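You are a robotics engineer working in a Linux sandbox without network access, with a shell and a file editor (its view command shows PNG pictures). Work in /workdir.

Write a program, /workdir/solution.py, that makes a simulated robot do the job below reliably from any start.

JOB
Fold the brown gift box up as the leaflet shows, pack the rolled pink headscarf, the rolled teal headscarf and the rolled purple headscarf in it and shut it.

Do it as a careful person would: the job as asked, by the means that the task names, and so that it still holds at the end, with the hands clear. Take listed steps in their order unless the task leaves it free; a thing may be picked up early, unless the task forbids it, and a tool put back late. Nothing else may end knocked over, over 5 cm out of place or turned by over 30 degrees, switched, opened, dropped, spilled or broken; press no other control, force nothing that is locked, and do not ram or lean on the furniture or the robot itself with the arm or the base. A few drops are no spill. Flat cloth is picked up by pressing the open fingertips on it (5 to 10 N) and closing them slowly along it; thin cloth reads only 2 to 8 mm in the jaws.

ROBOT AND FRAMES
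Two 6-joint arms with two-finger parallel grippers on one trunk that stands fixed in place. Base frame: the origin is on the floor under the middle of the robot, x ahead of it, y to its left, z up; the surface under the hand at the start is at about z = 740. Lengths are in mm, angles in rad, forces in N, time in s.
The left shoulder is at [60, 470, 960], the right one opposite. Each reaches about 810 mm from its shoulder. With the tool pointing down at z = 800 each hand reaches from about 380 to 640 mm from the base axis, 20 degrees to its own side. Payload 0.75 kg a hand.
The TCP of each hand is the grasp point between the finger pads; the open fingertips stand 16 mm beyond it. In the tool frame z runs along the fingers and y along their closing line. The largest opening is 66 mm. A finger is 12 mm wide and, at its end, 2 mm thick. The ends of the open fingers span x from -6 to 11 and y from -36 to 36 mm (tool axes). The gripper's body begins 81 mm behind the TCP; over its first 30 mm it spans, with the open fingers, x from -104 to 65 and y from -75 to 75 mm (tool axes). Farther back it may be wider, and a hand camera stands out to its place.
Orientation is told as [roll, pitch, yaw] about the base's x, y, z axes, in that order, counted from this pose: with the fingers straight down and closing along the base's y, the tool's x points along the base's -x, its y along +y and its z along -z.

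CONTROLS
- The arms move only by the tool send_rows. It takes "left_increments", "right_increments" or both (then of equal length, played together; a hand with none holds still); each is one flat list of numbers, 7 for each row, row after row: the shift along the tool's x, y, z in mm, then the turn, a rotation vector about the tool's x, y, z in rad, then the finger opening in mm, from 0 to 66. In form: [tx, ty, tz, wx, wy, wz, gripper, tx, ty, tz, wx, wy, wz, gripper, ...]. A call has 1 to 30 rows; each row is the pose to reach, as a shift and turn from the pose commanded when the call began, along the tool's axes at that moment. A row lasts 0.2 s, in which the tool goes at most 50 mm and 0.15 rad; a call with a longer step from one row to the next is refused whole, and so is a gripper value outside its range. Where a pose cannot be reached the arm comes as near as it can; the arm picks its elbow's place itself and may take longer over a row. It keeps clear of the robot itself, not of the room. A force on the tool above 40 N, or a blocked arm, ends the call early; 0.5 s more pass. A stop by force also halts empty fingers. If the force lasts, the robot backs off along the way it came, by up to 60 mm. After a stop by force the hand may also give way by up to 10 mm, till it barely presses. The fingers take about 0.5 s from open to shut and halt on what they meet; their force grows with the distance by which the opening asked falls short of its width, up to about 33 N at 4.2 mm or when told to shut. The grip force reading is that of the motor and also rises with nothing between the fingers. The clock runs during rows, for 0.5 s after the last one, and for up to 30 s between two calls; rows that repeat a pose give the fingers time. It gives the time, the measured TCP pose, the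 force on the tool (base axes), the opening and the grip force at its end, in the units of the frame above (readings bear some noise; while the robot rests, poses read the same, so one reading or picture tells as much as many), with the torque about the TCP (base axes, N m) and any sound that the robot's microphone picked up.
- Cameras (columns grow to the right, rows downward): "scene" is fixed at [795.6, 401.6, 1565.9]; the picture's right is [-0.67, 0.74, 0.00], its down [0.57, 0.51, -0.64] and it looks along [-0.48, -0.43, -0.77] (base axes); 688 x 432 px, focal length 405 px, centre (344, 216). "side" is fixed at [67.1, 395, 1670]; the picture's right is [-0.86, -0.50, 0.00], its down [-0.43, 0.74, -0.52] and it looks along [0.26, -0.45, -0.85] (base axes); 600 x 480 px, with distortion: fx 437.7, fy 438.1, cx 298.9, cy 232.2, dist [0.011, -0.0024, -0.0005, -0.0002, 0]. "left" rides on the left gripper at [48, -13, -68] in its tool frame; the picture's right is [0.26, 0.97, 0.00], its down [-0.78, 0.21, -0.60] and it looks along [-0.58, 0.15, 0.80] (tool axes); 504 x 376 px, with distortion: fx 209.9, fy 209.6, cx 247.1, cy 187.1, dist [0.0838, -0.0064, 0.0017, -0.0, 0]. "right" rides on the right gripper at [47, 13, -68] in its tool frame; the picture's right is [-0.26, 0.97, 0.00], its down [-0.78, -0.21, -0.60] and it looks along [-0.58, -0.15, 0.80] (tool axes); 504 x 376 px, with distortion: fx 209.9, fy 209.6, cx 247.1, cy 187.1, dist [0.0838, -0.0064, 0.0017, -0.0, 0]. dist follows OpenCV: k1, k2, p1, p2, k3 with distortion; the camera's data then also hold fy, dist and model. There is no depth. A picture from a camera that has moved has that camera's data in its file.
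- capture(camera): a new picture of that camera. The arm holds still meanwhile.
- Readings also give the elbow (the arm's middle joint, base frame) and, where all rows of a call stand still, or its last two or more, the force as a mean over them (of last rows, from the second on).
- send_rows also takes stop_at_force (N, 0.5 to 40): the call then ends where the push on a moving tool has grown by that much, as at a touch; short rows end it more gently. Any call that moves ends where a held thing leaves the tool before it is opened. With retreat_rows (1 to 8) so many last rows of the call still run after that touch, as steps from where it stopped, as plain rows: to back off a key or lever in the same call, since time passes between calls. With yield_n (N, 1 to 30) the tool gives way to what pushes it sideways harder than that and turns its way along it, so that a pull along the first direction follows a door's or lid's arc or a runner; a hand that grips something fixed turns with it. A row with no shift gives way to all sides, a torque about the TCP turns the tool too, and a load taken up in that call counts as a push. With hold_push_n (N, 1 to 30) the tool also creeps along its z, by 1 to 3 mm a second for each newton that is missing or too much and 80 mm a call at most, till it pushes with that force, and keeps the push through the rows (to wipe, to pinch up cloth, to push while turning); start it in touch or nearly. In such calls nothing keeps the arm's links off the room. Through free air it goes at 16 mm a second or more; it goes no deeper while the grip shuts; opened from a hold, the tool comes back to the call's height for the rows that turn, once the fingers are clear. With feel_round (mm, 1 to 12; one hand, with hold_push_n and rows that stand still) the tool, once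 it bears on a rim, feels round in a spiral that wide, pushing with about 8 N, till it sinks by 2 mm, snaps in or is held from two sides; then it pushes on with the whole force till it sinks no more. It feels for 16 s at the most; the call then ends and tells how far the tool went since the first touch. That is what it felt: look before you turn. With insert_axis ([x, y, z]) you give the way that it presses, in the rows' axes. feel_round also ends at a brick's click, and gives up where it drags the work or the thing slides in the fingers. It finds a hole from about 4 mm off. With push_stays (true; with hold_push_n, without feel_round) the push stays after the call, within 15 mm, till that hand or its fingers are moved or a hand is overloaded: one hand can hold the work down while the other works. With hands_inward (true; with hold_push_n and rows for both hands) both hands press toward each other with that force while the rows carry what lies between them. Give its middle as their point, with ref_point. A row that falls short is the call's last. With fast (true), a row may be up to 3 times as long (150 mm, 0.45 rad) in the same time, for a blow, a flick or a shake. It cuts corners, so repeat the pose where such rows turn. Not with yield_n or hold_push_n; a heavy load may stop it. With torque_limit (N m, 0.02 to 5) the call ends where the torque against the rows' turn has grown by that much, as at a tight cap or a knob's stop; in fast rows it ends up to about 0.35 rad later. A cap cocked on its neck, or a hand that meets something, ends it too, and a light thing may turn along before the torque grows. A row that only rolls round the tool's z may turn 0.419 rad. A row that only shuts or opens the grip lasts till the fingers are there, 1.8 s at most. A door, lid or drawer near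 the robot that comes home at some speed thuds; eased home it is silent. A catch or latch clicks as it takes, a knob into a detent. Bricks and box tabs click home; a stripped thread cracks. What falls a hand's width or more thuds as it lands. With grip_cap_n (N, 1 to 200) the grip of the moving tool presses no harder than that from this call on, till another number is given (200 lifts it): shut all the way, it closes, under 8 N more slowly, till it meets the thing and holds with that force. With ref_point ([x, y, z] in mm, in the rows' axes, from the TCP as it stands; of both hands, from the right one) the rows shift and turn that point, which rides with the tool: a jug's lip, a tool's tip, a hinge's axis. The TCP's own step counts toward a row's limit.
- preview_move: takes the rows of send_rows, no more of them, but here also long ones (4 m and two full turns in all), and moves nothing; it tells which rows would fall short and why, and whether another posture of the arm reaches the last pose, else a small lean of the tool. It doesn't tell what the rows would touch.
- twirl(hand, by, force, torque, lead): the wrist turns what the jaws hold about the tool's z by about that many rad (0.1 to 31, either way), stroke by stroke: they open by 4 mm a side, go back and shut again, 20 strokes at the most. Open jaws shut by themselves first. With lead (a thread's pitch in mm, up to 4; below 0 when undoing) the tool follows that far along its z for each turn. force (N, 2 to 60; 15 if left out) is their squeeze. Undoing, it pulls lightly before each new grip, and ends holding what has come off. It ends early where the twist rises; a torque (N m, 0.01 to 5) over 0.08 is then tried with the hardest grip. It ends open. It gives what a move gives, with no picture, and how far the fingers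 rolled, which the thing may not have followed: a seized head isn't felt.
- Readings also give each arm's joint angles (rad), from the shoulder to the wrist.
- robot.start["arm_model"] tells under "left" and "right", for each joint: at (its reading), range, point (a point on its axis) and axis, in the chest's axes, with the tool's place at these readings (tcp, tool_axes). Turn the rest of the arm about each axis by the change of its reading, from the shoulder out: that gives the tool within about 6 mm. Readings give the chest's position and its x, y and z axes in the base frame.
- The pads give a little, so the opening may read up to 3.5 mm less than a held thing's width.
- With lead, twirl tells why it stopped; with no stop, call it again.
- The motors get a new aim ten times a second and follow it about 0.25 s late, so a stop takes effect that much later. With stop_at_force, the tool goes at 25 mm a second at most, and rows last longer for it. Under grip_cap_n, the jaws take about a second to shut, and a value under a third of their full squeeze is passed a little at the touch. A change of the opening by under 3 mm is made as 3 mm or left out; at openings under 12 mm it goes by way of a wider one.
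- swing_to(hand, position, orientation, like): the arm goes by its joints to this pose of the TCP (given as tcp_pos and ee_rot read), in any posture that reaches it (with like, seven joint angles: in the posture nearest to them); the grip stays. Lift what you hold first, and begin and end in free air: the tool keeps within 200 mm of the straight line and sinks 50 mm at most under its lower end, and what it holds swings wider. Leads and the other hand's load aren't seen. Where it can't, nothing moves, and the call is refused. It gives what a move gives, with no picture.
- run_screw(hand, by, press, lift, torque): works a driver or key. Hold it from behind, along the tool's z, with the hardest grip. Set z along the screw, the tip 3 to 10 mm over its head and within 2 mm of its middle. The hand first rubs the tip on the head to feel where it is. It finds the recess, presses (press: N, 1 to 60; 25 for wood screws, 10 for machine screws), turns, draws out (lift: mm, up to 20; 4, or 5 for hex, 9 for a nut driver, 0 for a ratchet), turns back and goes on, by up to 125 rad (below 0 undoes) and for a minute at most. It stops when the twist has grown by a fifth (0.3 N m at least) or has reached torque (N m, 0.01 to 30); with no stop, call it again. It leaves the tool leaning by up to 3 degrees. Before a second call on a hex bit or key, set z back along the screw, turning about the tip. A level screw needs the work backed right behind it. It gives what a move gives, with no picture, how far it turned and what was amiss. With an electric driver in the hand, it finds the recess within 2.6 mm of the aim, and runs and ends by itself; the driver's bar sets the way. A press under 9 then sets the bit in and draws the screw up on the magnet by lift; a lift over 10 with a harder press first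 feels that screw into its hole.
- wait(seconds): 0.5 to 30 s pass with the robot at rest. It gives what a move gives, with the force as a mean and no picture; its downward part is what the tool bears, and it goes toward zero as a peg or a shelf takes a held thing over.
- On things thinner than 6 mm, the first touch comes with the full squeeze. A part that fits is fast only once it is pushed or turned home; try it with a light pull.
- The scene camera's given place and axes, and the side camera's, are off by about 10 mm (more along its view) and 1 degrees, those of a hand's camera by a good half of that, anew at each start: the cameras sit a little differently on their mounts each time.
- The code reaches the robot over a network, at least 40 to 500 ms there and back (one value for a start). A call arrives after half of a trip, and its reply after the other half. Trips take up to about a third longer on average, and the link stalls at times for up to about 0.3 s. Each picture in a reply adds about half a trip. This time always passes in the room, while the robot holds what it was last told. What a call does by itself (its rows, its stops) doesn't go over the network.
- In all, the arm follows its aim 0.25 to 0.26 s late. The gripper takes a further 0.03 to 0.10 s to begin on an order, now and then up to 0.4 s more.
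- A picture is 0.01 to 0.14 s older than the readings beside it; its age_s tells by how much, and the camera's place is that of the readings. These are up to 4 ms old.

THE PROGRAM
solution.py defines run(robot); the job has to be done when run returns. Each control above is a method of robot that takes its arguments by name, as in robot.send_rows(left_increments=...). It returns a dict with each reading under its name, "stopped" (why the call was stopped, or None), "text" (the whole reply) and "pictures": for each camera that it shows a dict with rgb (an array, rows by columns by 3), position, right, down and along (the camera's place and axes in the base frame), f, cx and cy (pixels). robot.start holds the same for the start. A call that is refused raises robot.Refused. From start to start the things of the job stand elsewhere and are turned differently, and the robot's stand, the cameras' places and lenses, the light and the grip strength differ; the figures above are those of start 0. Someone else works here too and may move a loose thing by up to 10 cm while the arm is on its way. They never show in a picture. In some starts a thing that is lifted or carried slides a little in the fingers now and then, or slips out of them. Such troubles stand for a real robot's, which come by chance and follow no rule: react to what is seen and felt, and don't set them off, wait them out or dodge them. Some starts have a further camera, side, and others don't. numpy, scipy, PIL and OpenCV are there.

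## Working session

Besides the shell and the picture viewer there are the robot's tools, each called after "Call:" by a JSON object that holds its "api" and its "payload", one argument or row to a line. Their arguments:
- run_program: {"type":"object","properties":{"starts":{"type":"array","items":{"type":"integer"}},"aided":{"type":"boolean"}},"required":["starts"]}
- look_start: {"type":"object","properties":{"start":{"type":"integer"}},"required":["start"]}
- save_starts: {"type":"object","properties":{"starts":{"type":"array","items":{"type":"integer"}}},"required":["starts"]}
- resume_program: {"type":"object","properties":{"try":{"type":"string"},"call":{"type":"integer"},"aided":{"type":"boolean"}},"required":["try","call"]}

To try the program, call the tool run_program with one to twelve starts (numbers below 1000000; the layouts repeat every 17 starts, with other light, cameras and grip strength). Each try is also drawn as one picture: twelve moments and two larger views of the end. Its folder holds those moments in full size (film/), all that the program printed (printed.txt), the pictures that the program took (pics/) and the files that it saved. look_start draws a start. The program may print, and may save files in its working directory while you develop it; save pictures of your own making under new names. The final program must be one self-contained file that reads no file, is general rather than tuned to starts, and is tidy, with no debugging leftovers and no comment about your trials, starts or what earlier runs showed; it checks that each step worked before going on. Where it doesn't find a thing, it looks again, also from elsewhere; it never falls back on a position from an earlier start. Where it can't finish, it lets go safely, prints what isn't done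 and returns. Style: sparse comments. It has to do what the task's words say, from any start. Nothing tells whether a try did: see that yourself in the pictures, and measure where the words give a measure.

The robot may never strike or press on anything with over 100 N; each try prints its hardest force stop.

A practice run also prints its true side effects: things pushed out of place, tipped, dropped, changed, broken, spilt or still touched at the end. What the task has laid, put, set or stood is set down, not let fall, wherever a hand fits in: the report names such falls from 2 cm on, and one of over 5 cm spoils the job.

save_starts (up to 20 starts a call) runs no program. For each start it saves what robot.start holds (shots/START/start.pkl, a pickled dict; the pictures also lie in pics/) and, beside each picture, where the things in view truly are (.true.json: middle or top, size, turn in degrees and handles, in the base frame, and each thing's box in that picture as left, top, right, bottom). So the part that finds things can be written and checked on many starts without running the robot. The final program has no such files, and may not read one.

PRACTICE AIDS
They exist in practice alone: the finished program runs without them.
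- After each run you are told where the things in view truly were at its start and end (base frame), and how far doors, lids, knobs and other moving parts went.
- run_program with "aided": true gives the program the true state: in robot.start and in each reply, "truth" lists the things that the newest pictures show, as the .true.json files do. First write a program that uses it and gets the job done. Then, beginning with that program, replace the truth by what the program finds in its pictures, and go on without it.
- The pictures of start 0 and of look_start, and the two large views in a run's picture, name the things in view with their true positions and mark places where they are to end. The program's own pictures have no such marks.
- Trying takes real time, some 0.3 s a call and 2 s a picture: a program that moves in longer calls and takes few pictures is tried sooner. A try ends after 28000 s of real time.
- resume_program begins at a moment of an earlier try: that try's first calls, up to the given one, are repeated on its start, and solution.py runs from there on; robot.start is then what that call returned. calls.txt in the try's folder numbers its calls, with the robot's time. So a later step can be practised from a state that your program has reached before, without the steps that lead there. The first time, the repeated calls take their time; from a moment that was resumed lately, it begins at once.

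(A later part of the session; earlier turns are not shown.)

View /workdir/start0/pics/000_scene.png

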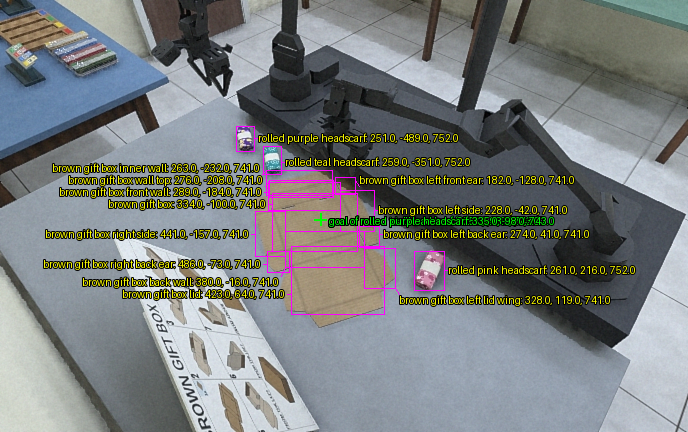

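```bash
cd /workdir; cat src/20_rig.py; cat src/55_look.py; cat go.sh build.sh; ls dev; ls runs/060_start52 | head -50
```

```text
class Rig:
    """Plays joint paths on the robot, leading each joint by its friction."""

    def __init__(self, robot):
        self.robot = robot
        self.left, self.right = self.hands = [Hand(n, robot.start) for n in ("left", "right")]
        self.clicks = 0

    def other(self, hand):
        return self.right if hand is self.left else self.left

    def note(self, reply):
        for hand in self.hands:
            hand.read(reply)
        self.clicks += sum(line.count("click") for line in reply["text"].split("\n") if line.startswith("heard"))
        return reply

    @staticmethod
    def lead(hand, path, push):
        aims, here, way = [], hand.q, hand.way
        forces = np.broadcast_to(0 if push is None else push, (len(path), 3))
        for i, (q, _) in enumerate(path):
            step = q - here
            moving = (np.abs(step) > 0.0015) & (hand.holding is None)
            way = np.where(moving, np.sign(step), way if i or hand.holding is not None else 0)
            here = np.where(moving, q, here)
            a = q - hand.sag + BAND * way + hand.load
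            if push is not None:
                a = a + hand.give(q, forces[i])
            aims.append(a)
        hand.way = way
        return aims

    def play(self, paths, push=None, **options):
        """paths: {hand: [(joints, opening), ...]}; push: {hand: force that its tips put on the world}."""
        push = push or {}
        count = max(map(len, paths.values()))
        paths = {h: list(p) + [p[-1]] * (count - len(p)) for h, p in paths.items()}
        before = {h: h.q.copy() for h in paths}
        aims = {h: self.lead(h, p, push.get(h)) for h, p in paths.items()}
        self.stream({h: list(zip(aims[h], [grip for _, grip in paths[h]])) for h in paths}, options)
        for h, path in paths.items():
            h.goal = path[-1][0]
            if h not in push and not h.load.any():
                moved = (np.abs(h.q - before[h]) > 0.004) & (h.way != 0)
                h.learn(np.where(moved, 0.4, 0) * np.clip(h.q - h.goal, -0.015, 0.015))
            if h.holding is not None:
                h.holding = h.holding + 0.5 * max(np.linalg.norm(h.force) - 27, 0) * UP

    def stream(self, aims, options, first=44):
        """Sends aims as rows of legal length, and goes on where a call ended because a grip lost touch."""
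        rows = {h: [(h.aimed, h.grip)] for h in aims}
        for i, targets in enumerate(zip(*aims.values())):
            parts = 0
            while not parts or max(h.stride(line, 44 if i else first) for h, line in lines.items()) > 1:
                parts += 1
                lines = {h: np.linspace(rows[h][-1][0], q, parts + 1) for h, (q, _) in zip(aims, targets)}
            for h, (_, grip) in zip(aims, targets):
                rows[h] += [(q, grip) for q in lines[h][1:]]
        for i in range(1, len(rows[h]), 30):
            args = {}
            for h in rows:
                p0, R0 = h.nominal(h.aimed)
                flat = []
                for a, grip in rows[h][i:i + 30]:
                    p, R = h.nominal(a)
                    flat += [*(R0.T @ (p - p0)), *turn_of(R0.T @ R), np.clip(grip, 0, 66)]
                args[h.name + "_increments"] = [float(x) for x in flat]
                h.aimed, h.grip = a, grip
            try:
                reply = self.note(self.robot.send_rows(**args, **options))
            except self.robot.Refused as refusal:
                self.realign()
                raise Failed(refusal) from None
            if not reply["stopped"] and "out of reach" not in reply["text"]:
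                continue
            self.trouble(reply)
            lost = re.search(r"stopped in row (\d+).*left the tool", reply["text"])
            if lost and not any(h.laden and h.width < 25 for h in self.hands):
                rest = {h: path[i + int(lost[1]) - 1:] for h, path in rows.items()}
                count = len(rest[h])
                for h in self.hands:
                    rest.setdefault(h, [(h.aimed, h.grip)] * count)
                    h.aimed = h.q.copy()
                return self.stream(rest, options, first=9)
            self.realign()
            raise Failed(reply["stopped"] or "a pose was out of reach")

    def realign(self):
        """After a call that was cut short, tells each arm to stay where it is."""
        for hand in self.hands:
            hand.aimed, hand.goal, hand.load = hand.q.copy(), hand.q.copy(), np.zeros(6)
            p, R = hand.nominal(hand.q)
            angles = Rotation.from_matrix(R * (-1, 1, -1)).as_euler("xyz")
            try:
                self.note(self.robot.swing_to(hand=hand.name, position=p.tolist(), orientation=angles.tolist()))
            except self.robot.Refused:
                pass

    def trouble(self, reply):
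        pass

    def settle(self, *hands, within=1.2, tries=4):
        for _ in range(tries):
            off = [h for h in hands if self.miss(h) > within]
            if not off:
                return
            for h in off:
                stuck = np.abs(h.q - h.goal) > 0.002
                h.learn(np.where(stuck, 0.5, 0) * np.clip(h.q - h.goal, -0.01, 0.01))
            self.play({h: [(h.goal, h.grip)] for h in off})

    @staticmethod
    def miss(hand):
        (p, R), (g, G) = hand.pose(), hand.pose(hand.goal)
        return max(np.linalg.norm(p + R @ (0, y, TIP_Z) - g - G @ (0, y, TIP_Z)) for y in (-30, 30))


# ---------------------------------------------------------------- looking

def look_pose(hand, point, sight, side, distance, pitch=0.3):
    """The tool pose that shows a point just above the fingers, with the camera on the given side of them."""
    R = aim(sight, side) @ rot_y(pitch)
    return point - unit(sight) * distance - R @ hand.eye, R


def slanted(way, tilt):
    """Downward, but tilted towards a compass way."""
    return rot_z(way)[:, 0] * np.sin(tilt) - UP * np.cos(tilt)


GAUGE_POSTURES = ((60, -1.7, 0.1, 230), (0, -0.6, 0.3, 210), (40, 0.4, -0.1, 250), (-30, 1.4, 0.35, 200), (60, 2.2, 0.1, 230),
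                  (60, 0.9, 0.1, 220), (80, -0.1, 0.3, 230), (60, -1.1, 0, 240), (80, 1.8, 0.3, 210))
LOCKED = {"front": 89.5, "top": 81, "inner": 98, "side+": 89.3, "side-": 89.3, "front ear+": 89.6, "front ear-": 89.6}


class Looker(Mover):
    def __init__(self, robot):
        super().__init__(robot)
        self.fixed = [name for name in robot.start["pictures"] if name not in ("left", "right")]
        self.greys, self.stands, self.table, self.seen, self.locked = {}, {}, None, {}, False
        self.alarm = np.zeros(3), 0.0

    def on_table(self, points):
        return sample(self.table.astype(np.uint8), (points - PLAN[0, 0])[:, 1::-1] / CELL, 0).all()

    def picture(self, camera):
        hand = camera if isinstance(camera, Hand) else None
        name = hand.name if hand else camera
        view = View(self.robot.capture(camera=name)["pictures"][name], hand, self.greys.get(name))
        view.p, view.R = self.stands.get(name, (view.p, view.R))
        return view

    def look(self, hand, choices, clearance=20):
        """A picture from the first of some poses that is safe to reach, or None."""
        things, other = self.things(), self.other(hand)
        for pose in choices:
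            q = hand.solve(*pose)
            if q is None or ease(q) < 3:
                continue
            shape = Shape(hand, q, 66)
            if min(room_gap(shape, self.leaflet), shape.gap(things)) < clearance:
                continue
            if shape.gap_to_arm(self.shape(other)) < clearance + 15:
                if other.holding is not None:
                    continue
                self.park(other)
            self.go(hand, pose, 66)
            self.play({hand: [(q, 66)] * 2})
            return self.picture(hand)

    def fixed_views(self):
        return [self.picture(name) for name in self.fixed]

    def overview(self, hand):
        """Pictures of this hand's half of the table, from high up."""
        views = []
        for x, y, z, ahead, inward in ((300, 150, 1000, 0.15, 0.15), (330, 330, 1010, 0.5, 0.1), (330, 340, 1000, -0.25, 0)):
            R = aim((ahead, -inward * hand.side, -1), (-1, 0, 0))
            views.append(self.look(hand, [(vec(x, y * hand.side, z), R)]))
        return [v for v in views if v]

    def gauge_views(self, hand):
        """Pictures of the flat blank with the wrist in many postures."""
        views = []
        tries = sorted(product((0, 30, 60), (0, -30, 30, -60, 60, -100, -140), (0, 50, 100, 150)), key=np.linalg.norm)
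        for y, yaw, tilt, height in GAUGE_POSTURES:
            side = rot_z(hand.side * (yaw - 1)) @ vec(-1, 0, 0)
            sight = unit(-UP + side * (tilt - 0.3) + vec(0, -0.25 * hand.side, 0))
            point = self.box.at(0, 50 + hand.side * y, 0)
            poses = (look_pose(hand, point + (dx, dy * hand.side, 0), sight, side, (height + dz) / -sight[2]) for dz, dx, dy in tries)
            if len(views) < 6 and (view := self.look(hand, poses, 40)):
                views.append(view)
        return views

    def survey(self):
        """Finds the things on the table, and how the arms' readings are off."""
        self.park(*sorted(self.hands, key=lambda h: -h.pose()[0][1] * h.side))
        fixed, views = self.fixed_views(), []
        for hand in self.hands:
            own = self.overview(hand)
            if not hand.mount:
                fit_eye(hand, own)
            self.greys[hand.name] = np.median([v.grey.real for v in own]) + 1j * np.median([v.grey.imag for v in own])
            views += own
        self.box, self.leaflet = find_blank(views + fixed), find_leaflet(views + fixed)
        if not self.box:
            raise Failed("the blank is not in sight")
        for hand in self.hands:
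            views += self.gauge_views(hand)
            self.park(hand)
        for view in views:
            line_up(view, self.box)
        for _ in range(2):
            self.box, good, misfit = calibrate(self.hands, views, self.box)
        self.debug(f"calib {misfit}")
        if min(sum(v.hand is h for v in good) for h in self.hands) < 5 or len(good) < 0.8 * len(misfit):
            raise Failed("the hand cameras don't agree on the blank")
        fixed = self.fixed_views()
        for name, view in zip(self.fixed, fixed):
            line_up(view, self.box)
            self.stands[name] = view.p, view.R
        self.leaflet = find_leaflet(views)
        self.scarves = {name: find_scarf(views + fixed, name) for name in HUES}
        self.table = find_table(views, self.things()[:-1])
        self.views = views + fixed

    def box_views(self, name):
        """Pictures of a panel from both ends of the box, by the hands that are free."""
        point, views = 0.75 * self.box.points([name]).mean(0) + 0.25 * self.box.at(0, 0, 0), []
        free = [h for h in self.hands if h.holding is None]
        for hand, turned in zip(free * 2, (0, 0 if len(free) > 1 else 1, 1)):
            choices = []
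            for tilt, distance, swing in sorted(product((35, 22, 48, 10), (270, 320, 230), (0, -25, 25)), key=lambda c: abs(c[0] - 35) + abs(c[1] - 270) / 4 + abs(c[2])):
                way = self.box.yaw + hand.side * rad((-20 if turned else -90) + swing)
                choices.append(look_pose(hand, point, slanted(way, rad(tilt)), -rot_z(way)[:, 0], distance, 0.36))
            views.append(self.look(hand, choices))
        return [v for v in views if v]

    def known(self):
        return LOCKED if self.locked else {}

    def locate(self, name):
        """Finds the box anew; where it isn't about as expected, both hands stand off and search for it."""
        names = [] if name == "base" else family("back" if name == "lid" else name)
        names += ["front ear+", "front ear-"] * (name in ("top", "front"))
        guesses = [self.box, self.box.copy(**self.seen)]
        for attempt in range(3):
            views, known = self.box_views(name), self.known()
            if name == "front" and self.clicks > 1:
                known = {n: a for n, a in LOCKED.items() if n != "front"}
            box, share = find_box(views, guesses, names, known)
            if share < 0.55:
                box, share = find_box(views, [box], names, known)
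            self.located(name, views, box, share)
            held = any(hand.holding is not None for hand in self.hands)
            if share > 0.5 - 0.05 * attempt - 0.08 * held:
                self.box, self.seen = box, box.angles
                self.locked = self.clicks > 1 and box.angles["front"] > 78
                return self.spot_scarves(views)
            if held:
                raise Failed("the box isn't as it should be")
            self.park(*self.hands)
            sights = [Sight(v) for v in self.fixed_views() + self.overview(self.left) + self.overview(self.right)]
            self.box = max((find_place(sights, guess, 64) for guess in guesses), key=lambda b: sum(s.score(b) for s in sights))
            guesses = [self.box, self.box.copy(**self.seen)]
            if attempt:
                names, self.clicks = list(PANELS)[1:], 2 * self.locked
        raise Failed("the box is not in sight")

    def located(self, name, views, box, share):
        pass

    def spot_scarves(self, views):
        for name, known in self.scarves.items():
            seen = find_scarf(views, name)
            if seen and (not known or np.linalg.norm(seen.middle - known.middle) > 20):
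                self.scarves[name] = seen

    def confirm(self, hand):
        """Makes sure, just before a hand touches the box, that it hasn't been moved."""
        if self.other(hand).holding is not None:
            return
        self.play({hand: [(hand.goal, hand.grip)]})
        sight = Sight(self.picture(hand))
        box = find_place([sight], self.box, 32)
        gain = (sight.score(box) - sight.score(self.box)) / np.abs(sight.votes).sum()
        self.confirmed(sight.view, box, gain)
        place, (last, doubt) = self.box.at(0, 0, 0), self.alarm
        # An alarm that the search did not bear out has to be outdone.
        if gain > 0.035 + doubt * (np.linalg.norm(place - last) < 10):
            self.alarm = place, gain
            raise Failed("the box has moved")

    def confirmed(self, view, box, gain):
        pass
#!/bin/bash
# go.sh [RESUME|None] [STOP]
cd /workdir; r=None; [ "$1" != None ] && r="'$1'"
sed -i "1s|.*|RESUME, STOP = $r, ${2:-99}|" dev/exp.py; ./build.sh dev/dbg.py dev/exp.py
#!/bin/bash
cd /workdir; cat src/*.py "$@" > solution.py; python3 -m py_compile solution.py
base0.py
base1.py
calib.pkl
cam.py
con.py
data.py
dbg.py
dry.py
errfit.py
exp.py
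exp_full.py
exp_lock0.py
exp_lock1.py
exp_main.py
exp_poke.py
exp_survey.py
exp_t.py
final.py
fing.py
fit.py
kin.py
lg.sh
lib.py
loc.py
maps.py
mont.py
pic.py
pokes.py
rep.py
scarfs.py
show.py
showcon.py
showsur.py
sub.py
t_cal.py
t_cl.py
t_eye.py
t_gl.py
t_gv.py
t_top.py
calls.txt
con0073.pkl
con0127.pkl
con0183.pkl
con0216.pkl
con0252.pkl
con0288.pkl
con0324.pkl
con0391.pkl
con0447.pkl
con0479.pkl
con0608.pkl
con0655.pkl
con0686.pkl
con0740.pkl
con0786.pkl
con0967.pkl
con1040.pkl
dbg.txt
film
film.png
loc0091.pkl
loc0123.pkl
loc0148.pkl
loc0179.pkl
loc0213.pkl
loc0248.pkl
loc0284.pkl
loc0319.pkl
loc0358.pkl
loc0412.pkl
loc0442.pkl
loc0476.pkl
loc0496.pkl
loc0578.pkl
loc0625.pkl
loc0651.pkl
loc0682.pkl
loc0704.pkl
loc0735.pkl
loc0757.pkl
loc0782.pkl
loc0810.pkl
loc0834.pkl
loc0877.pkl
loc0921.pkl
loc0963.pkl
loc0991.pkl
loc1017.pkl
loc1037.pkl
```

```bash
cd /workdir; cat src/48_fit.py; cat dev/dbg.py; cat dev/lg.sh dev/rep.py dev/sub.py
```

```text
# ---------------------------------------------------------------- the half-folded box in pictures

def edge_points(outline, step=6):
    """Points all round a panel, and the way its edge runs at each."""
    corners = np.array([(x, y, CARD / 2) for x, y in outline])
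    sides = [(a, b, int(np.linalg.norm(b - a) / step) + 1) for a, b in zip(corners, np.roll(corners, -1, 0))]
    return np.array([(a + (b - a) * (i + 0.5) / n, unit(b - a)) for a, b, n in sides for i in range(n)])


def fences(outline):
    """A panel as seven half-planes."""
    corners = np.array(outline)
    normals = unit(np.roll(corners, -1, 0) - corners)[:, ::-1] * (1, -1)
    normals *= np.sign(((corners - corners.mean(0)) * normals).sum(1))[:, None]
    return np.resize(np.c_[normals, (normals * corners).sum(1)], (7, 3))


PANEL_EDGES = [edge_points(panel[3]) for panel in PANELS.values()]
EDGE_POINTS, EDGE_WAYS = np.vstack(PANEL_EDGES).transpose(1, 0, 2)
EDGE_OWNERS = np.repeat(np.arange(len(PANELS)), [len(e) for e in PANEL_EDGES])
EDGE_SPANS = [np.flatnonzero(EDGE_OWNERS == i) for i in range(len(PANELS))]
FENCES = np.array([fences(panel[3]) for panel in PANELS.values()])


def stacked(box):
    return [np.array(part) for part in zip(*box.frames().values())]


def placed(F, t, owners, points):
    return np.einsum("nij,nj->ni", F[owners], points) + t[owners]


def first_hit(F, t, eye, points):
    """How far from the eye the ray through each point first meets card."""
    start, rays = np.einsum("pji,pj->pi", F, eye - t)[:, None], unit(points - eye) @ F
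    depth = (CARD / 2 - start[..., 2]) / (rays[..., 2] + 1e-9)
    where = start[..., :2] + depth[..., None] * rays[..., :2]
    inside = (where @ FENCES[..., :2].transpose(0, 2, 1) < FENCES[:, None, :, 2] + 0.5).all(2)
    return np.where(inside & (depth > 0), depth, np.inf).min(0)


class Sight:
    """One picture of the box, to compare guesses of its place and folds with."""

    def __init__(self, view):
        self.view, self.shade = view, np.log(view.light + 10)
        card = view.card()
        self.card = np.clip(view.tint.real / CARD_TINT.real, 0, 1)
        known = (view.hidden == 0) & ((card > 0) | (np.abs(view.tint) < 0.15))
        self.votes = cv2.resize(((2 * card - 1) * known).astype(np.float32), None, fx=0.25, fy=0.25, interpolation=cv2.INTER_AREA)

    def cover(self, points):
        """How much more card than table a guess covers, given its edge points."""
        uv = np.round(self.view.project(points) - 1.5).clip(-3e4, 3e4).astype(np.int32)
        ahead = (points - self.view.p) @ self.view.R[:, 2] > 6
        mask = np.zeros(self.votes.shape, np.uint8)
        for own in EDGE_SPANS:
            if ahead[own].sum() > 2:
                cv2.fillPoly(mask, [uv[own][ahead[own]]], 1, shift=2)
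        return float((self.votes * mask).sum())

    def edges(self, F, t, chosen, reach):
        """The edges in sight: panel, place on it, normal in the picture, and where and how plainly each is seen."""
        view, owners = self.view, EDGE_OWNERS[chosen]
        P, way = placed(F, t, owners, EDGE_POINTS[chosen]), placed(F, 0 * t, owners, EDGE_WAYS[chosen])
        across, own = unit(np.cross(P - view.p, way)), np.linalg.norm(P - view.p, axis=1)
        here, a, b = first_hit(F, t, view.p, np.vstack([P, P + 2.5 * across, P - 2.5 * across])).reshape(3, -1)
        across[a < b] *= -1
        P = P + across * CARD / 2 * np.abs((across * F[owners, :, 2]).sum(1, keepdims=True))
        uv = view.project(P)
        run = view.project(P + way) - uv
        n = unit(run)[:, ::-1] * (1, -1)
        n *= np.sign(((view.project(P + across) - uv) * n).sum(1))[:, None]
        ok = (here > own - 4) & (np.maximum(a, b) > own + 8) & view.clear(uv + 2 * n) & view.clear(uv - 2 * n)
        owners, P, uv, n, free = owners[ok], P[ok], uv[ok], n[ok], np.isinf(np.maximum(a, b))[ok]
        steps = np.arange(-reach - 0.5, reach + 0.6, 0.5)
        line = uv[:, None] + steps[:, None] * n[:, None]
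        drop = lambda image, by: sample(image, line - by * n[:, None]) - sample(image, line + by * n[:, None])
        strength = np.where(free[:, None], drop(self.card, 1.5) / 0.6, np.abs(drop(self.shade, 1)) / 0.2)
        off, height = peak(strength * view.clear(line), steps)
        local = np.einsum("nji,nj->ni", F[owners], P - t[owners])
        weight = np.clip(np.linalg.norm(run[ok], axis=1), 0, 1) * np.where(free, 1, 0.6)
        return owners, local, n, uv + off[:, None] * n, np.clip(height, 0, 1), weight

    def score(self, box, names=()):
        F, t = stacked(box)
        score = self.cover(placed(F, t, EDGE_OWNERS, EDGE_POINTS))
        if names:
            *_, height, weight = self.edges(F, t, np.isin(EDGE_OWNERS, [list(PANELS).index(n) for n in names]), 1)
            score += 4 * weight @ (height - 0.4)
        return score


def find_place(sights, box, span):
    """The place within span of a guess in which the box covers most card."""
    F, t = stacked(Box(0, 0, 0, box.angles))
    points, place = placed(F, t, EDGE_OWNERS, EDGE_POINTS), vec(box.x, box.y, box.yaw)
    score = lambda p: sum(s.cover(points @ rot_z(p[2]).T + (p[0], p[1], 0)) for s in sights)
    steps = np.array(list(product((0, -1, 1), repeat=3))) / (1, 1, 160)
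    while span > 1:
        best = max(place + span * steps, key=score)
        span, place = span / (2 if (best == place).all() else 1), best
    return Box(*place, box.angles)


def find_fold(sights, box, name, expected):
    """Tries one crease at all its angles."""
    names = family(name)
    length = np.abs((np.vstack([PANEL_POINTS[n] for n in names])[:, :2] - PANELS[name][1]) @ PANELS[name][2]).max()

    def score(angle):
        guess = box.copy(**{name: angle})
        sunk = TABLE - 4 - guess.points(names)[:, 2].min()
        return sum(s.score(guess, names) for s in sights) - 0.15 * abs(angle - expected) - 20 * max(sunk, 0)

    least = -60 if "ear" in name else -12 if name == "lid" else 0
    step = np.degrees(3 / min(length, 70))
    return box.copy(**{name: max([box.angles[name], *np.arange(least, 93 if name in ("back", "front") else 112, step)], key=score)})


def find_bend(sights, box, name, child):
    """Tries a wall and the panel beyond it at all their angles together."""
    guesses = [box.copy(**{name: a, child: b}) for a in range(0, 91, 9) for b in range(-9, 100, 9)]
    return max([box] + guesses, key=lambda guess: sum(s.score(guess) for s in sights))


def trim_box(sights, box, frozen, reaches=(5, 3, 2)):
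    """Fits place and folds to the edges; each camera may be turned a little."""
    names = [n for n in list(PANELS)[1:] if n not in frozen]
    spread = np.r_[8, 8, 0.08, [0.3 if abs(box.angles[n]) < 2 else 4 for n in names], [0.003] * 3 * len(sights)]
    moved = lambda x: Box(box.x + x[0], box.y + x[1], box.yaw + x[2], box.angles | {n: box.angles[n] + a for n, a in zip(names, x[3:])})
    x = np.zeros(len(spread))
    for reach in reaches:
        seen = [s.edges(*stacked(moved(x)), slice(None), reach) for s in sights]
        weight = np.concatenate([0.3 * weight * (height > 0.45) for *_, height, weight in seen])

        def error(x):
            F, t = stacked(moved(x))
            return np.concatenate([((s.view.project(placed(F, t, owners, local), R=turn(r) @ s.view.R) - uv) * n).sum(1)
                                   for s, (owners, local, n, uv, *_), r in zip(sights, seen, x[3 + len(names):].reshape(-1, 3))])

        off = error(x)
        J, change = np.stack([(error(x + e) - off) * 100 for e in np.diag(spread / 100)], 1), np.zeros(len(x))
        for _ in range(8):
            w = weight / (1 + ((off + J @ change) / (reach / 3)) ** 2)
            change = -np.linalg.solve((J.T * w) @ J + np.eye(len(x)), (J.T * w) @ off + x / spread)
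        x = x + change * spread
    return moved(x), w.sum() / max(sum(0.3 * s[-1].sum() for s in seen), 10)


def find_box(views, guesses, names, known):
    """The box as the pictures show it, and the share of its edges that they bear out."""
    sights, found = [Sight(v) for v in views], []
    for guess, folds_first in product(guesses, (False, True)):
        box = guess.copy(**known)
        if not folds_first:
            box = trim_box(sights, find_place(sights, box, 8), known)[0]
        for pair in (("back", "lid"), ("front", "top")):
            if folds_first and pair[0] in names and pair[1] not in known:
                box = find_bend(sights, box, *pair)
        for name in names:
            tucked = PANELS[name][0] == "lid" and box.angles["back"] + box.angles["lid"] > 172
            if name not in known and not tucked:
                box = find_fold(sights, box, name, guess.angles[name])
        box, share = trim_box(sights, find_place(sights, box, 8) if folds_first else box, known)
        found.append((sum(s.score(box, PANELS) for s in sights), box, share))
    return max(found, key=lambda f: f[0])[1:]


import pickle
np.set_printoptions(precision=1, suppress=True, linewidth=170)
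NAMES = {'left side': 'side-', 'right side': 'side+', 'left front ear': 'front ear-', 'right front ear': 'front ear+', 'left back ear': 'back ear-',
         'right back ear': 'back ear+', 'front wall': 'front', 'wall top': 'top', 'inner wall': 'inner', 'back wall': 'back', 'lid': 'lid', 'lid flap': 'flap',
         'left lid wing': 'wing-', 'right lid wing': 'wing+', '': 'base'}
def true_things(r):
    return {NAMES.get(t['name'].replace('brown gift box', '').strip(), t['name']): t for t in r.get('truth', [])}
def truth(rig, cams=('scene',), tag='', only=None):
    T = {}
    for c in cams:
        T |= true_things(rig.robot.capture(camera=c))
    b = T.get('base', {})
    print('  T', tag, b.get('centre'), b.get('yaw'), b.get('tilt'), {k: t['now'] for k, t in T.items() if abs(t.get('now', 0)) > .4 and (not only or k in only)})
    return T
def _trouble(self, reply):
    print('  TROUBLE', self.robot.n, [l[:150] for l in reply['text'].split('\n') if not l.startswith(('left_', 'right_', 'time', 'chest', 'truth')) and 'joints allow' not in l])
Rig.trouble = _trouble
def jmove(rig, h, q, g=None, **kw):
    n = int(np.ceil(max(abs(q - h.goal).max() / .1, 2)))
    return rig.play({h: [(h.goal + (q - h.goal) * (k + 1) / n, h.grip if g is None else g) for k in range(n)]}, **kw)
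def lpath(h, p, R, g=None, v=30):
    p0, R0 = h.pose(h.goal); r = turn_of(R0.T @ R)
    n = int(np.ceil(max(np.linalg.norm(p - p0) / v, np.linalg.norm(r) / (v / 300), 1)))
    P = [(h.solve(p0 + (p - p0) * (k + 1) / n, R0 @ turn(r * (k + 1) / n)), h.grip if g is None else g) for k in range(n)]
    assert all(q is not None for q, _ in P), 'unreachable'
    return P
def truth_box(job, T):
    ang = job.box.angles | getattr(job, 'true', {}) | {k: t['now'] for k, t in T.items() if 'now' in t}
    def err(x):
        b = Box(*x, ang); e = []
        if 'base' in T: e += [b.x - T['base']['centre'][0], b.y - T['base']['centre'][1], np.degrees(b.yaw) - T['base']['yaw']]
        for k in T:
            if k in ('side+', 'side-', 'front', 'back'): e += list(b.at(*PANELS[k][1], 0)[:2] - T[k]['pivot'][:2])
        return e + [(x[0] - job.box.x) * 1e-3, (x[1] - job.box.y) * 1e-3, x[2] - job.box.yaw]
    return Box(*(least_squares(err, [job.box.x, job.box.y, job.box.yaw]).x + job.gauge), ang)
def dev_located(job, name, views, got, share):
    n = job.robot.n; prior = job.box; s = ''
    if job.T:
        box = truth_box(job, job.T); job.true = box.angles
        s = f' err {vec(got.x - box.x, got.y - box.y, 57.3 * (got.yaw - box.yaw))} ' + str({k: (round(got.angles[k]), round(a)) for k, a in box.angles.items() if abs(a - got.angles[k]) > 5} or '')
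        job.__dict__.setdefault('last', {}).update(box.angles)
    else: box = got
    pickle.dump((name, dump_views(views), vars(prior), vars(box), job.T, {k: s and vars(s) for k, s in job.scarves.items()}), open(f'loc{n:04}.pkl', 'wb'))
    off = {k: round(a) for k, a in got.angles.items() if abs(a - job.seen.get(k, 0)) > 4 or k == name != 'base' or name == 'lid' and k in ('back', 'flap')}
    print(f' L{n} {name} {len(views)}v {share:.2f}', vec(got.x - prior.x, got.y - prior.y, 57.3 * (got.yaw - prior.yaw)), off, s)
def dev_confirmed(job, view, box, gain):
    if gain > .02: print(f'  confirm {job.robot.n} {gain:.2f}', vec(box.x - job.box.x, box.y - job.box.y, 57.3 * (box.yaw - job.box.yaw)))
    pickle.dump((dump_views([view]), vars(job.box)), open(f'con{job.robot.n:04}.pkl', 'wb'))
_box_views = Looker.box_views
def _fresh_views(job, name): job.T = {}; return _box_views(job, name)
Looker.box_views, Looker.located, Looker.confirmed = _fresh_views, dev_located, dev_confirmed
_picture = Looker.picture
def _truth_picture(job, camera):
    hand = camera if isinstance(camera, Hand) else None
    name = hand.name if hand else camera
    r = job.robot.capture(camera=name); job.__dict__.setdefault('T', {}).update(true_things(r))
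    view = View(r["pictures"][name], hand, job.greys.get(name)); view.p, view.R = job.stands.get(name, (view.p, view.R))
    return view
Looker.picture = _truth_picture
def _debug(job, tag, hand=None, crease=None, cams=None):
    s = tag
    if hand:
        p, R = hand.pose()
        if crease:
            tips = [touch_pose(p * 0, R, f, hand.width)[0] for f in (1, -1)]
            s += ' tips ' + str(np.array(sorted([((p - t - crease.middle) @ crease.out, (p - t)[2] - TABLE) for t in tips])).ravel())
        s += f' w{hand.width:.1f}/{hand.grip:.0f} g{hand.squeeze:.0f} F{hand.force}'
        o = job.other(hand)
        if o.holding is not None: s += f' d{o.drift()[:2]} H{o.force}'
    T = {}
    for c in cams or ((hand.name,) if hand else ('scene',)): T |= true_things(job.robot.capture(camera=c))
    b = T.get('base', {}); last = job.__dict__.setdefault('last', {})
    now = {k: t['now'] for k, t in T.items() if 'now' in t and abs(t['now'] - last.get(k, 0)) > .9}; last.update(now)
    print(f'  {job.robot.n}', s, b.get('centre', [''])[:2], b.get('yaw'), b.get('tilt') or '', now)
Mover.debug = _debug
_rate = Mover.rate


class Counted:
    def __init__(s, robot, n): s.__dict__.update(r=robot, n=n, start=robot.start, Refused=robot.Refused)
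    def __getattr__(s, name):
        def call(**k): s.n += 1; return getattr(s.r, name)(**k)
        return call
def _pack(o):
    if isinstance(o, dict): return {k: _pack(v) for k, v in o.items()}
    if isinstance(o, (list, tuple)): return type(o)(_pack(v) for v in o)
    if type(o).__name__ in globals() and hasattr(o, '__dict__'): return {'__class__': type(o).__name__, 'd': _pack(o.__dict__)}
    return o
def _unpack(o):
    if isinstance(o, dict) and '__class__' in o:
        x = object.__new__(globals()[o['__class__']]); x.__dict__.update(_unpack(o['d'])); return x
    if isinstance(o, dict): return {k: _unpack(v) for k, v in o.items()}
    if isinstance(o, (list, tuple)): return type(o)(_unpack(v) for v in o)
    return o
def mark(job, name):
    job.robot.wait(seconds=.5)
    d = {k: v for k, v in job.__dict__.items() if k not in ('robot', 'left', 'right', 'views', 'T')}
    if not DRY: pickle.dump((job.robot.n, _pack(d)), open(name + '.pkl', 'wb'))
    print('MARK', name, job.robot.n)
DRY = False
def begin(robot, name=None, cls=None):
    job = (cls or Folder)(Counted(robot, 0))
    if name:
        job.robot.n, d = pickle.load(open('/workdir/runs/' + name, 'rb')); job.__dict__.update(_unpack(d)); job.left, job.right = job.hands; [h.read(robot.start) for h in job.hands if not DRY]; [setattr(h, 'squeeze', 0) for h in job.hands]
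    return job

_note = Rig.note
def _lognote(self, reply):
    _note(self, reply)
    if not DRY:
        with open('log.txt', 'a') as f:
            f.write(f"{getattr(self.robot, 'n', 0)} t{reply['time']:.0f} " + ' | '.join(f"{h.name[0]} tip{h.tip()} m{self.miss(h):.1f} o{np.linalg.norm(h.nominal(h.aimed)[0] - h.nominal(h.q)[0]):.0f} F{h.force} w{h.width:.1f} g{h.squeeze:.0f} q5={h.q[4]:.2f}" for h in self.hands) + f" {reply['stopped'] or ''}\n")
    return reply
Rig.note = _lognote

def dump_views(views): return [dict(rgb=v.rgb, focal=v.focal, centre=v.centre, dist=v.dist, p=v.p, R=v.R, grey=v.grey, hidden=np.packbits(v.hidden), hand=v.hand and v.hand.name, q=getattr(v, 'q', None), width=getattr(v, 'width', None)) for v in views]
def dev_survey(job):
    job.insist('survey', job.survey); T = true_things(job.robot.start); b = T['base']
    job.gauge = vec(job.box.x - b['centre'][0], job.box.y - b['centre'][1], job.box.yaw - rad(b['yaw']))
    o = f'gauge {job.gauge * (1, 1, 57.3)}'
    for n, c in job.scarves.items():
        t = T.get(f'rolled {n} headscarf')
        o += f' {n[:2]} ' + (str(np.r_[c.middle[:2] - job.gauge[:2] - t['centre'][:2], wrap(np.degrees(c.yaw) - t['yaw'], 180)]) if c and t else str(c))
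    l = job.leaflet
    print(o, l and f'leaf {l.foot[:2]} {np.degrees(np.arctan2(l.R[1, 0], l.R[0, 0])):.0f}')
    pickle.dump((dump_views(job.views), T, vars(job.box)), open('survey.pkl', 'wb'))
_calibrate = calibrate
def calibrate(hands, views, box):
    if not DRY and not os.path.exists('cal.pkl'): pickle.dump((dump_views(views), [_pack(h) for h in hands], vars(box)), open('cal.pkl', 'wb'))
    return _calibrate(hands, views, box)
import os
#!/bin/bash
# lg.sh RUN from to [l|r]
f=/workdir/runs/$1/log.txt
case $4 in
r) awk -v a=$2 -v b=$3 '$1>=a && $1<=b' $f | sed -E 's/ t[0-9]+ l tip\[[^]]*\] m\S* o\S* (F\[[^]]*\])[^|]*\| / \1 /; s/ q5=\S*//; s/ +/ /g' | cut -c1-130;;
l) awk -v a=$2 -v b=$3 '$1>=a && $1<=b' $f | sed -E 's/ t[0-9]+//; s/ q5=\S* \| r tip\[[^]]*\] m\S* o\S* (F\[[^]]*\]) w\S* g\S* q5=\S*/ R\1/; s/ +/ /g' | cut -c1-130;;
*) awk -v a=$2 -v b=$3 '$1>=a && $1<=b' $f | sed -E 's/ t[0-9]+//; s/ q5=\S*//g; s/ +/ /g' | cut -c1-170;;
esac
import sys,re,glob
# compact report: rep.py RUNGLOB
for d in sorted(glob.glob(f'/workdir/runs/{sys.argv[1]}')):
    print('==',d.split('/')[-1]); line=''
    for l in open(d+'/dbg.txt'):
        l=l.rstrip()
        m=re.match(r' L(\d+) (.+?) (\d)v ([\d.]+) \[(.*?)\] (\{.*?\}) *(?:err \[(.*?)\] *(.*))?',l)
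        if m:
            n,name,_,sh,mv,ang,err,bad=m.groups(); mv=[float(x) for x in mv.split()]; err=[float(x) for x in (err or '0').split()]
            a=eval(ang); s=f' {n}:'+(name if name in('base','peek') else '')+','.join(f'{k.replace("front ear","fe").replace("back ear","be")}{v}' if k[-1] not in '+-' else f'{k.replace("front ear","fe").replace("back ear","be")}={v}' for k,v in a.items() if name=='peek' and k in ('back','lid','flap') or k==name or name=='lid' and k=='back')
            if max(abs(mv[0]),abs(mv[1]),2*abs(mv[2]))>6: s+=f'(mv {mv[0]:.0f},{mv[1]:.0f},{mv[2]:.0f})'
            if float(sh)<.55: s+=f'(sh {sh})'
            if max(map(abs,err))>3: s+=f'(ERR {err})'
            if bad: s+=bad.replace("'",'').replace(' ','')
            line+=s
        elif l.startswith('MARK'): line+=' |'+l.split()[1]
        elif l.startswith('  TROUBLE'):
            if 'left the tool' in l: line+=' ~'+l.split()[1]
            else: line+='\n  '+re.sub(r"'stops so far: \d+', |; the commanded.*",'',l)[2:150]+'\n'
        elif l.startswith('  confirm'): line+=' '+l.strip()
        elif re.match(r'  \d+ (jam|dragged)',l): line+=' '+('jam' if 'jam' in l else '>')
        elif not l.startswith('  '): line+='\n  '+l[:140]+'\n'
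    print(re.sub(r'\n+','\n',line).strip())
def sub(f,a,b,n=1):
    f='/workdir/'+f; s=open(f).read(); assert s.count(a)>=1,(f,a); open(f,'w').write(s.replace(a,b) if n==0 else s.replace(a,b,n))
def cut(f,a,b,new):
    f='/workdir/'+f; s=open(f).read(); i=s.index(a); j=s.index(b,i) if b else len(s); open(f,'w').write(s[:i]+new+s[j:])
```

```bash
cd /workdir; cat dev/exp.py; cat runs/068_start82/printed.txt; ls runs/068_start82; head -c 1500 runs/068_start82/calls.txt; wc runs/068_start82/calls.txt; for r in 060_start52 060_start44 060_start47 055_start28; do echo == $r; sed -n '/MARK s15/,$p' runs/$r/dbg.txt | cut -c1-220; done
```

```text
RESUME, STOP = None, 8
import builtins
def print(*a, **k):
    with open('dbg.txt', 'a') as f: builtins.print(*a, **k, file=f)
def run(robot):
    job = begin(robot, RESUME, Job)
    if not RESUME: dev_survey(job); job.next = 0; mark(job, 's0')
    for i, step in enumerate(job.steps()):
        if job.next <= i < STOP:
            try: job.work(step)
            except Failed as e: print('GIVE UP', step.title, e); builtins.print('GIVE UP', step.title, e); return
            job.next = i + 1; mark(job, f's{i + 1}')
    job.park(*job.hands)
shutting the lid: the box isn't as it should be
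shutting the lid: stopped in row 2 (left hand): the force on the tool passed its limit at 45 N (the readings are from after the stop); the commanded pose is now the measured one
shutting the lid: the lid isn't where it should be
shutting the lid: the lid isn't where it should be
shutting the lid: the lid isn't where it should be
shutting the lid: the lid isn't where it should be
shutting the lid: the lid isn't where it should be
Stopped, as shutting the lid failed. Not done: shutting the lid.
calls.txt
film
film.png
pics
printed.txt
solution.py
1 2.6 s send_rows
2 6.6 s send_rows
3 6.7 s capture
4 6.9 s capture
5 9.6 s send_rows
6 10.6 s send_rows
7 10.7 s capture
8 13.2 s send_rows
9 14.2 s send_rows
10 14.3 s capture
11 16.9 s send_rows
12 17.9 s send_rows
13 18.0 s capture
14 22.4 s send_rows
15 23.5 s send_rows
16 23.6 s capture
17 26.1 s send_rows
18 27.1 s send_rows
19 27.2 s capture
20 29.7 s send_rows
21 30.7 s send_rows
22 30.8 s capture
23 36.2 s send_rows
24 42.9 s send_rows
25 44.7 s send_rows
26 45.7 s send_rows
27 45.8 s capture
28 47.1 s send_rows
29 50.1 s send_rows
30 51.1 s send_rows
31 51.2 s capture
32 52.5 s send_rows
33 55.9 s send_rows
34 56.9 s send_rows
35 57.0 s capture
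36 58.3 s send_rows
37 61.1 s send_rows
38 62.1 s send_rows
39 62.2 s capture
40 63.5 s send_rows
41 66.2 s send_rows
42 67.2 s send_rows
43 67.3 s capture
44 68.6 s send_rows
45 71.8 s send_rows
46 72.8 s send_rows
47 72.9 s capture
48 75.6 s send_rows
49 76.8 s send_rows
50 83.4 s send_rows
51 84.8 s send_rows
52 85.8 s send_rows
53 86.0 s capture
54 87.2 s send_rows
55 90.8 s send_rows
56 91.8 s send_rows
57 91.9 s capture
58 93.2 s send_rows
59 97.0 s send_rows
60 98.0 s send_rows
61 98.1 s capture
62 99.4 s send_rows
63 102.2 s send_rows
64 103.2 s send_rows
65 103.3 s capture
66 104.6 s send_rows
67 107.2 s send_rows
68 108.2 s send_rows
69 108.3 s capture
70 109.7 s send_rows
71 112.9 s send_rows
72 113.9 s send_rows
73 114.0 s capture
74 116.9 s send_rows
75 120.0 s capture
76 120.3 s capture
77 137.2 s send_rows
78  1389  5556 31259 runs/068_start82/calls.txt
== 060_start52
MARK s15 964
  972 close 10 (0, 1) [ 0.  -0.7 -0.7] (0, -1) w0.0/0 g26 F[ 2.7  2.6 16.8] [392.0, -71.0] -3.0  {}
  982 over w51.9/52 g0 F[-6.2  9.8  7.8] d[-1.1  0.4] H[ 3.9 -2.4 17.5] [392.0, -71.0] -3.0  {'back': 90.6, 'lid': 59.6, 'back ear+': 90.1, 'back ear-': 90.1}
 L991 lid 2v 0.59 [ 1.9 -2.4  0.2] {'back': 90, 'lid': 62, 'flap': 40, 'wing+': 74}  err [-0.4  1.2  0.1] {'back ear+': (84, 90), 'wing+': (74, 90), 'back ear-': (83, 90)}
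  1001 bent w0.0/0 g25 F[-0.5 -4.   1.5] d[-4.6 -6.5] H[1.1 2.8 3.5] [391.0, -76.0] -2.0  {'flap': 97.0, 'lid': 63.6}
  1008 lowered L[-7.1 10.  22.4] m7.7 w0.0/0 g25 F[-1.  -4.8 -0.7] d[-1.2 -1.3] H[-7.1 10.  22.4] [390.0, -76.0] -3.0  {'lid': 72.1}
 L1017 lid 2v 0.60 [ 3.8  2.1 -0. ] {'back': 90, 'lid': 73, 'flap': 84, 'wing-': 95}  err [0.1 0.6 0.1] {'flap': (84, 95), 'back ear+': (83, 90), 'wing+': (78, 90), 'back ear-': (82, 90)}
  1023 pressed m16.8 w63.8/63 g5 F[-4.9  8.1 31.5] [393.0, -81.0] -3.0  {}
 L1037 lid 3v 0.66 [  1.4 -30.7   0.6] {'back': 49, 'lid': 43, 'flap': 49, 'wing+': 92}  err [ 0.6 -1.6  0.3] {'flap': (49, 56)}
  confirm 1040 0.03 [-8.  -2.   0.7]
  1044 close 10 (0, 1) [ 0.  -0.7 -0.7] (0, -1) w0.0/0 g26 F[ 1.5  0.7 15.5] [392.0, -106.0] -2.0  {}
  1053 over w52.6/52 g0 F[ 2.1 -0.2  1.2] d[-0.6 -6.3] H[-0.6 -3.2 12.4] [392.0, -106.0] -2.0  {'back': 90.5, 'lid': 63.9, 'back ear+': 90.0, 'back ear-': 90.0}
 L1062 lid 2v 0.60 [-3.5  5.7  0.5] {'back': 90, 'lid': 64, 'flap': 55, 'wing+': 82}  err [-0.3  1.5  0. ] {'back ear+': (82, 90), 'wing+': (82, 90), 'back ear-': (82, 90)}
  1070 bent w0.0/0 g26 F[-3.  -4.5 -1.5] d[-4.7 -4. ] H[5.9 2.1 3.3] [389.0, -113.0] 0.0  {'flap': 104.5, 'lid': 59.4}
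  1076 lowered L[ 1.6  0.8 12.9] m14.9 w0.0/0 g26 F[-0.6 -0.2 -1. ] d[-0.4  2.1] H[ 1.6  0.8 12.9] [388.0, -109.0] -1.0  {'top': 81.7, 'back': 87.6, 'flap': 83.3, 'lid': 95.3}
 L1085 lid 2v 0.53 [3.6 0.4 1.1] {'back': 87, 'lid': 91, 'flap': 92}  err [-0.   1.2  0.2] {'flap': (92, 83), 'back ear+': (81, 89), 'wing+': (82, 90), 'back ear-': (78, 89)}
  1091 pressed m12.6 w62.0/63 g0 F[ 0.  -0.3  1.9] [389.0, -118.0] -1.0  {}
 L1105 lid 3v 0.61 [ 1.4 -6.4 -0.6] {'back': 87, 'lid': 89, 'flap': 48, 'back ear-': 83}  err [ 0.6 -0.3  0.2] {'lid': (89, 95), 'flap': (48, 83), 'back ear+': (83, 89), 'wing+': (82, 90), 'back ear-': (83, 89)}
MARK s16 1106
== 060_start44
MARK s15 1102
  1108 close 10 (0, 1) [ 0.  -0.7 -0.7] (0, -1) w0.0/0 g26 F[ 1.9  0.8 16.6] [394.0, -63.0] -1.0  {}
  1118 over w52.0/52 g0 F[-4.3  7.2  6.1] d[ 0.2 -0.2] H[ 4.3  1.3 15.9] [394.0, -63.0] -1.0  {'back': 90.5, 'lid': 60.7, 'back ear+': 90.1, 'back ear-': 90.1}
 L1127 lid 2v 0.61 [ 0.5 -0.5  0.2] {'back': 91, 'lid': 62, 'flap': 47, 'wing+': 78}  err [ 1.8  1.3 -0.5] {'back ear+': (83, 90), 'wing+': (78, 91), 'back ear-': (84, 90)}
  1133 bent w0.0/0 g25 F[ 2.8 -3.  -3.2] d[-2.2 -4.1] H[-0.9  7.   8.2] [395.0, -66.0] -1.0  {'flap': 99.5}
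  1138 lowered L[-1.2  4.8  9.5] m1.5 w0.0/0 g25 F[ 1.4 -3.9  0.5] d[ 0.3 -0.8] H[-1.2  4.8  9.5] [395.0, -69.0] -1.0  {'flap': 101.1, 'back': 86.3, 'lid': 81.9}
 L1147 lid 2v 0.57 [ 1.8 -0.8  0.1] {'back': 87, 'lid': 86, 'flap': 89, 'back ear-': 79}  err [ 0.7  0.2 -0.3] {'back ear+': (82, 89), 'wing+': (78, 90), 'back ear-': (79, 89)}
  1153 pressed m3.6 w61.6/63 g2 F[-1.2  2.1  5.2] [395.0, -69.0] -1.0  {'lid': 93.4, 'flap': 86.3}
 L1167 lid 3v 0.63 [ 0.2 -1.5  0.1] {'back': 87, 'lid': 89, 'flap': 88, 'back ear-': 83}  err [ 0.8 -1.  -0.4] {'back ear+': (84, 90), 'wing+': (78, 90), 'back ear-': (83, 90)}
MARK s16 1168
== 060_start47
MARK s15 1134
  1140 close 10 (0, 1) [ 0.  -0.7 -0.7] (0, -1) w0.0/0 g16 F[-0.2  0.  19.5] [395.0, -59.0] -1.0  {}
  1150 over w52.2/52 g0 F[-3.7  7.7  6.6] d[0.2 0.9] H[ 0.1 -4.5 18.9] [395.0, -59.0] -1.0  {'front': 90.5, 'back': 90.5, 'lid': 60.7, 'back ear+': 90.1, 'back ear-': 90.1}
 L1159 lid 2v 0.62 [ 0.7 -1.1  0.3] {'back': 91, 'lid': 63, 'flap': 42, 'wing+': 75}  err [ 1.4 -0.2  0.2] {'back ear+': (84, 90), 'wing+': (75, 93), 'back ear-': (83, 90)}
  1167 bent w0.0/0 g16 F[ 0.5 -4.9 -2.6] d[-4.6 -5.2] H[-1.6  6.8  8.2] [395.0, -63.0] -1.0  {'flap': 102.5, 'lid': 61.8}
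  1172 lowered L[-2.   3.1 14. ] m2.6 w0.0/0 g17 F[ 0.2 -6.4 -2.3] d[0.9 0.6] H[-2.   3.1 14. ] [395.0, -65.0] -1.0  {'flap': 101.4, 'back': 86.3, 'lid': 82.2}
 L1181 lid 2v 0.55 [3.6 3.8 0.3] {'back': 87, 'lid': 91, 'flap': 92}  err [ 1.4 -0.6  0.5] {'flap': (92, 86), 'wing+': (75, 92), 'back ear-': (81, 89)}
  1186 pressed m4.8 w62.4/63 g0 F[-2.3  3.3  4. ] [394.0, -62.0] -1.0  {}
 L1200 lid 3v 0.62 [ 0.  -0.3 -0.2] {'back': 87, 'lid': 89, 'flap': 50}  err [ 1.4 -1.   0.3] {'lid': (89, 95), 'flap': (50, 85), 'back ear+': (84, 89), 'wing+': (75, 92), 'back ear-': (84, 89)}
MARK s16 1201
== 055_start28
MARK s15 1071
  1077 close 10 (0, 1) [ 0.  -0.7 -0.7] (0, -1) w0.0/0 g26 F[ 3.3  0.8 18.1] [393.0, -72.0] -1.0  {}
shutting the lid: the lid doesn't come over
 L1103 lid 3v 0.64 [0.  0.4 0.4] {'back': 48, 'lid': 33, 'flap': 44, 'wing+': 96}  err [ 0.5  0.9 -0.4] 
  1111 close 10 (0, 1) [ 0.  -0.7 -0.7] (0, -1) w0.0/0 g26 F[ 0.6  0.7 22.2] [394.0, -71.0] -1.0  {}
  1118 over w52.5/52 g2 F[-3.   5.5  4.5] d[ 0.6 -0.2] H[ 0.6  2.3 20.5] [394.0, -71.0] -1.0  {'lid': 61.0, 'back': 90.5, 'back ear+': 90.0, 'back ear-': 90.0}
 L1127 lid 2v 0.57 [0.5 1.  0.3] {'back': 91, 'lid': 61, 'flap': 41, 'wing+': 77}  err [ 0.6  1.7 -0.3] {'back ear+': (82, 90), 'wing+': (77, 92), 'back ear-': (83, 90)}
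  1134 bent w0.0/0 g26 F[-1.1 -4.4 -0.2] d[-3.  -3.8] H[0.8 2.2 2.9] [391.0, -76.0] -1.0  {'flap': 101.3}
  1139 lowered L[-0.6  4.4  9.1] m1.6 w0.0/0 g26 F[-2.2 -6.7  0.5] d[0.9 1.6] H[-0.6  4.4  9.1] [392.0, -77.0] -1.0  {'flap': 100.0, 'back': 86.5, 'lid': 82.8}
 L1148 lid 2v 0.60 [ 0.4 -1.5 -0.3] {'back': 87, 'lid': 85, 'flap': 91, 'back ear-': 78}  err [ 0.6  1.4 -0.6] {'back ear+': (80, 89), 'wing+': (77, 91), 'back ear-': (78, 89)}
  1154 pressed m3.2 w62.6/63 g3 F[ 0.2 -0.4  7.2] [392.0, -76.0] -1.0  {'lid': 93.5, 'flap': 86.2}
 L1168 lid 3v 0.62 [ 0.4 -1.   0.1] {'back': 86, 'lid': 90, 'flap': 50, 'back ear-': 83}  err [ 1.2 -0.2 -0.5] {'flap': (50, 86), 'back ear+': (82, 90), 'wing+': (77, 91), 'back ear-': (83, 90)}
MARK s16 1169
```

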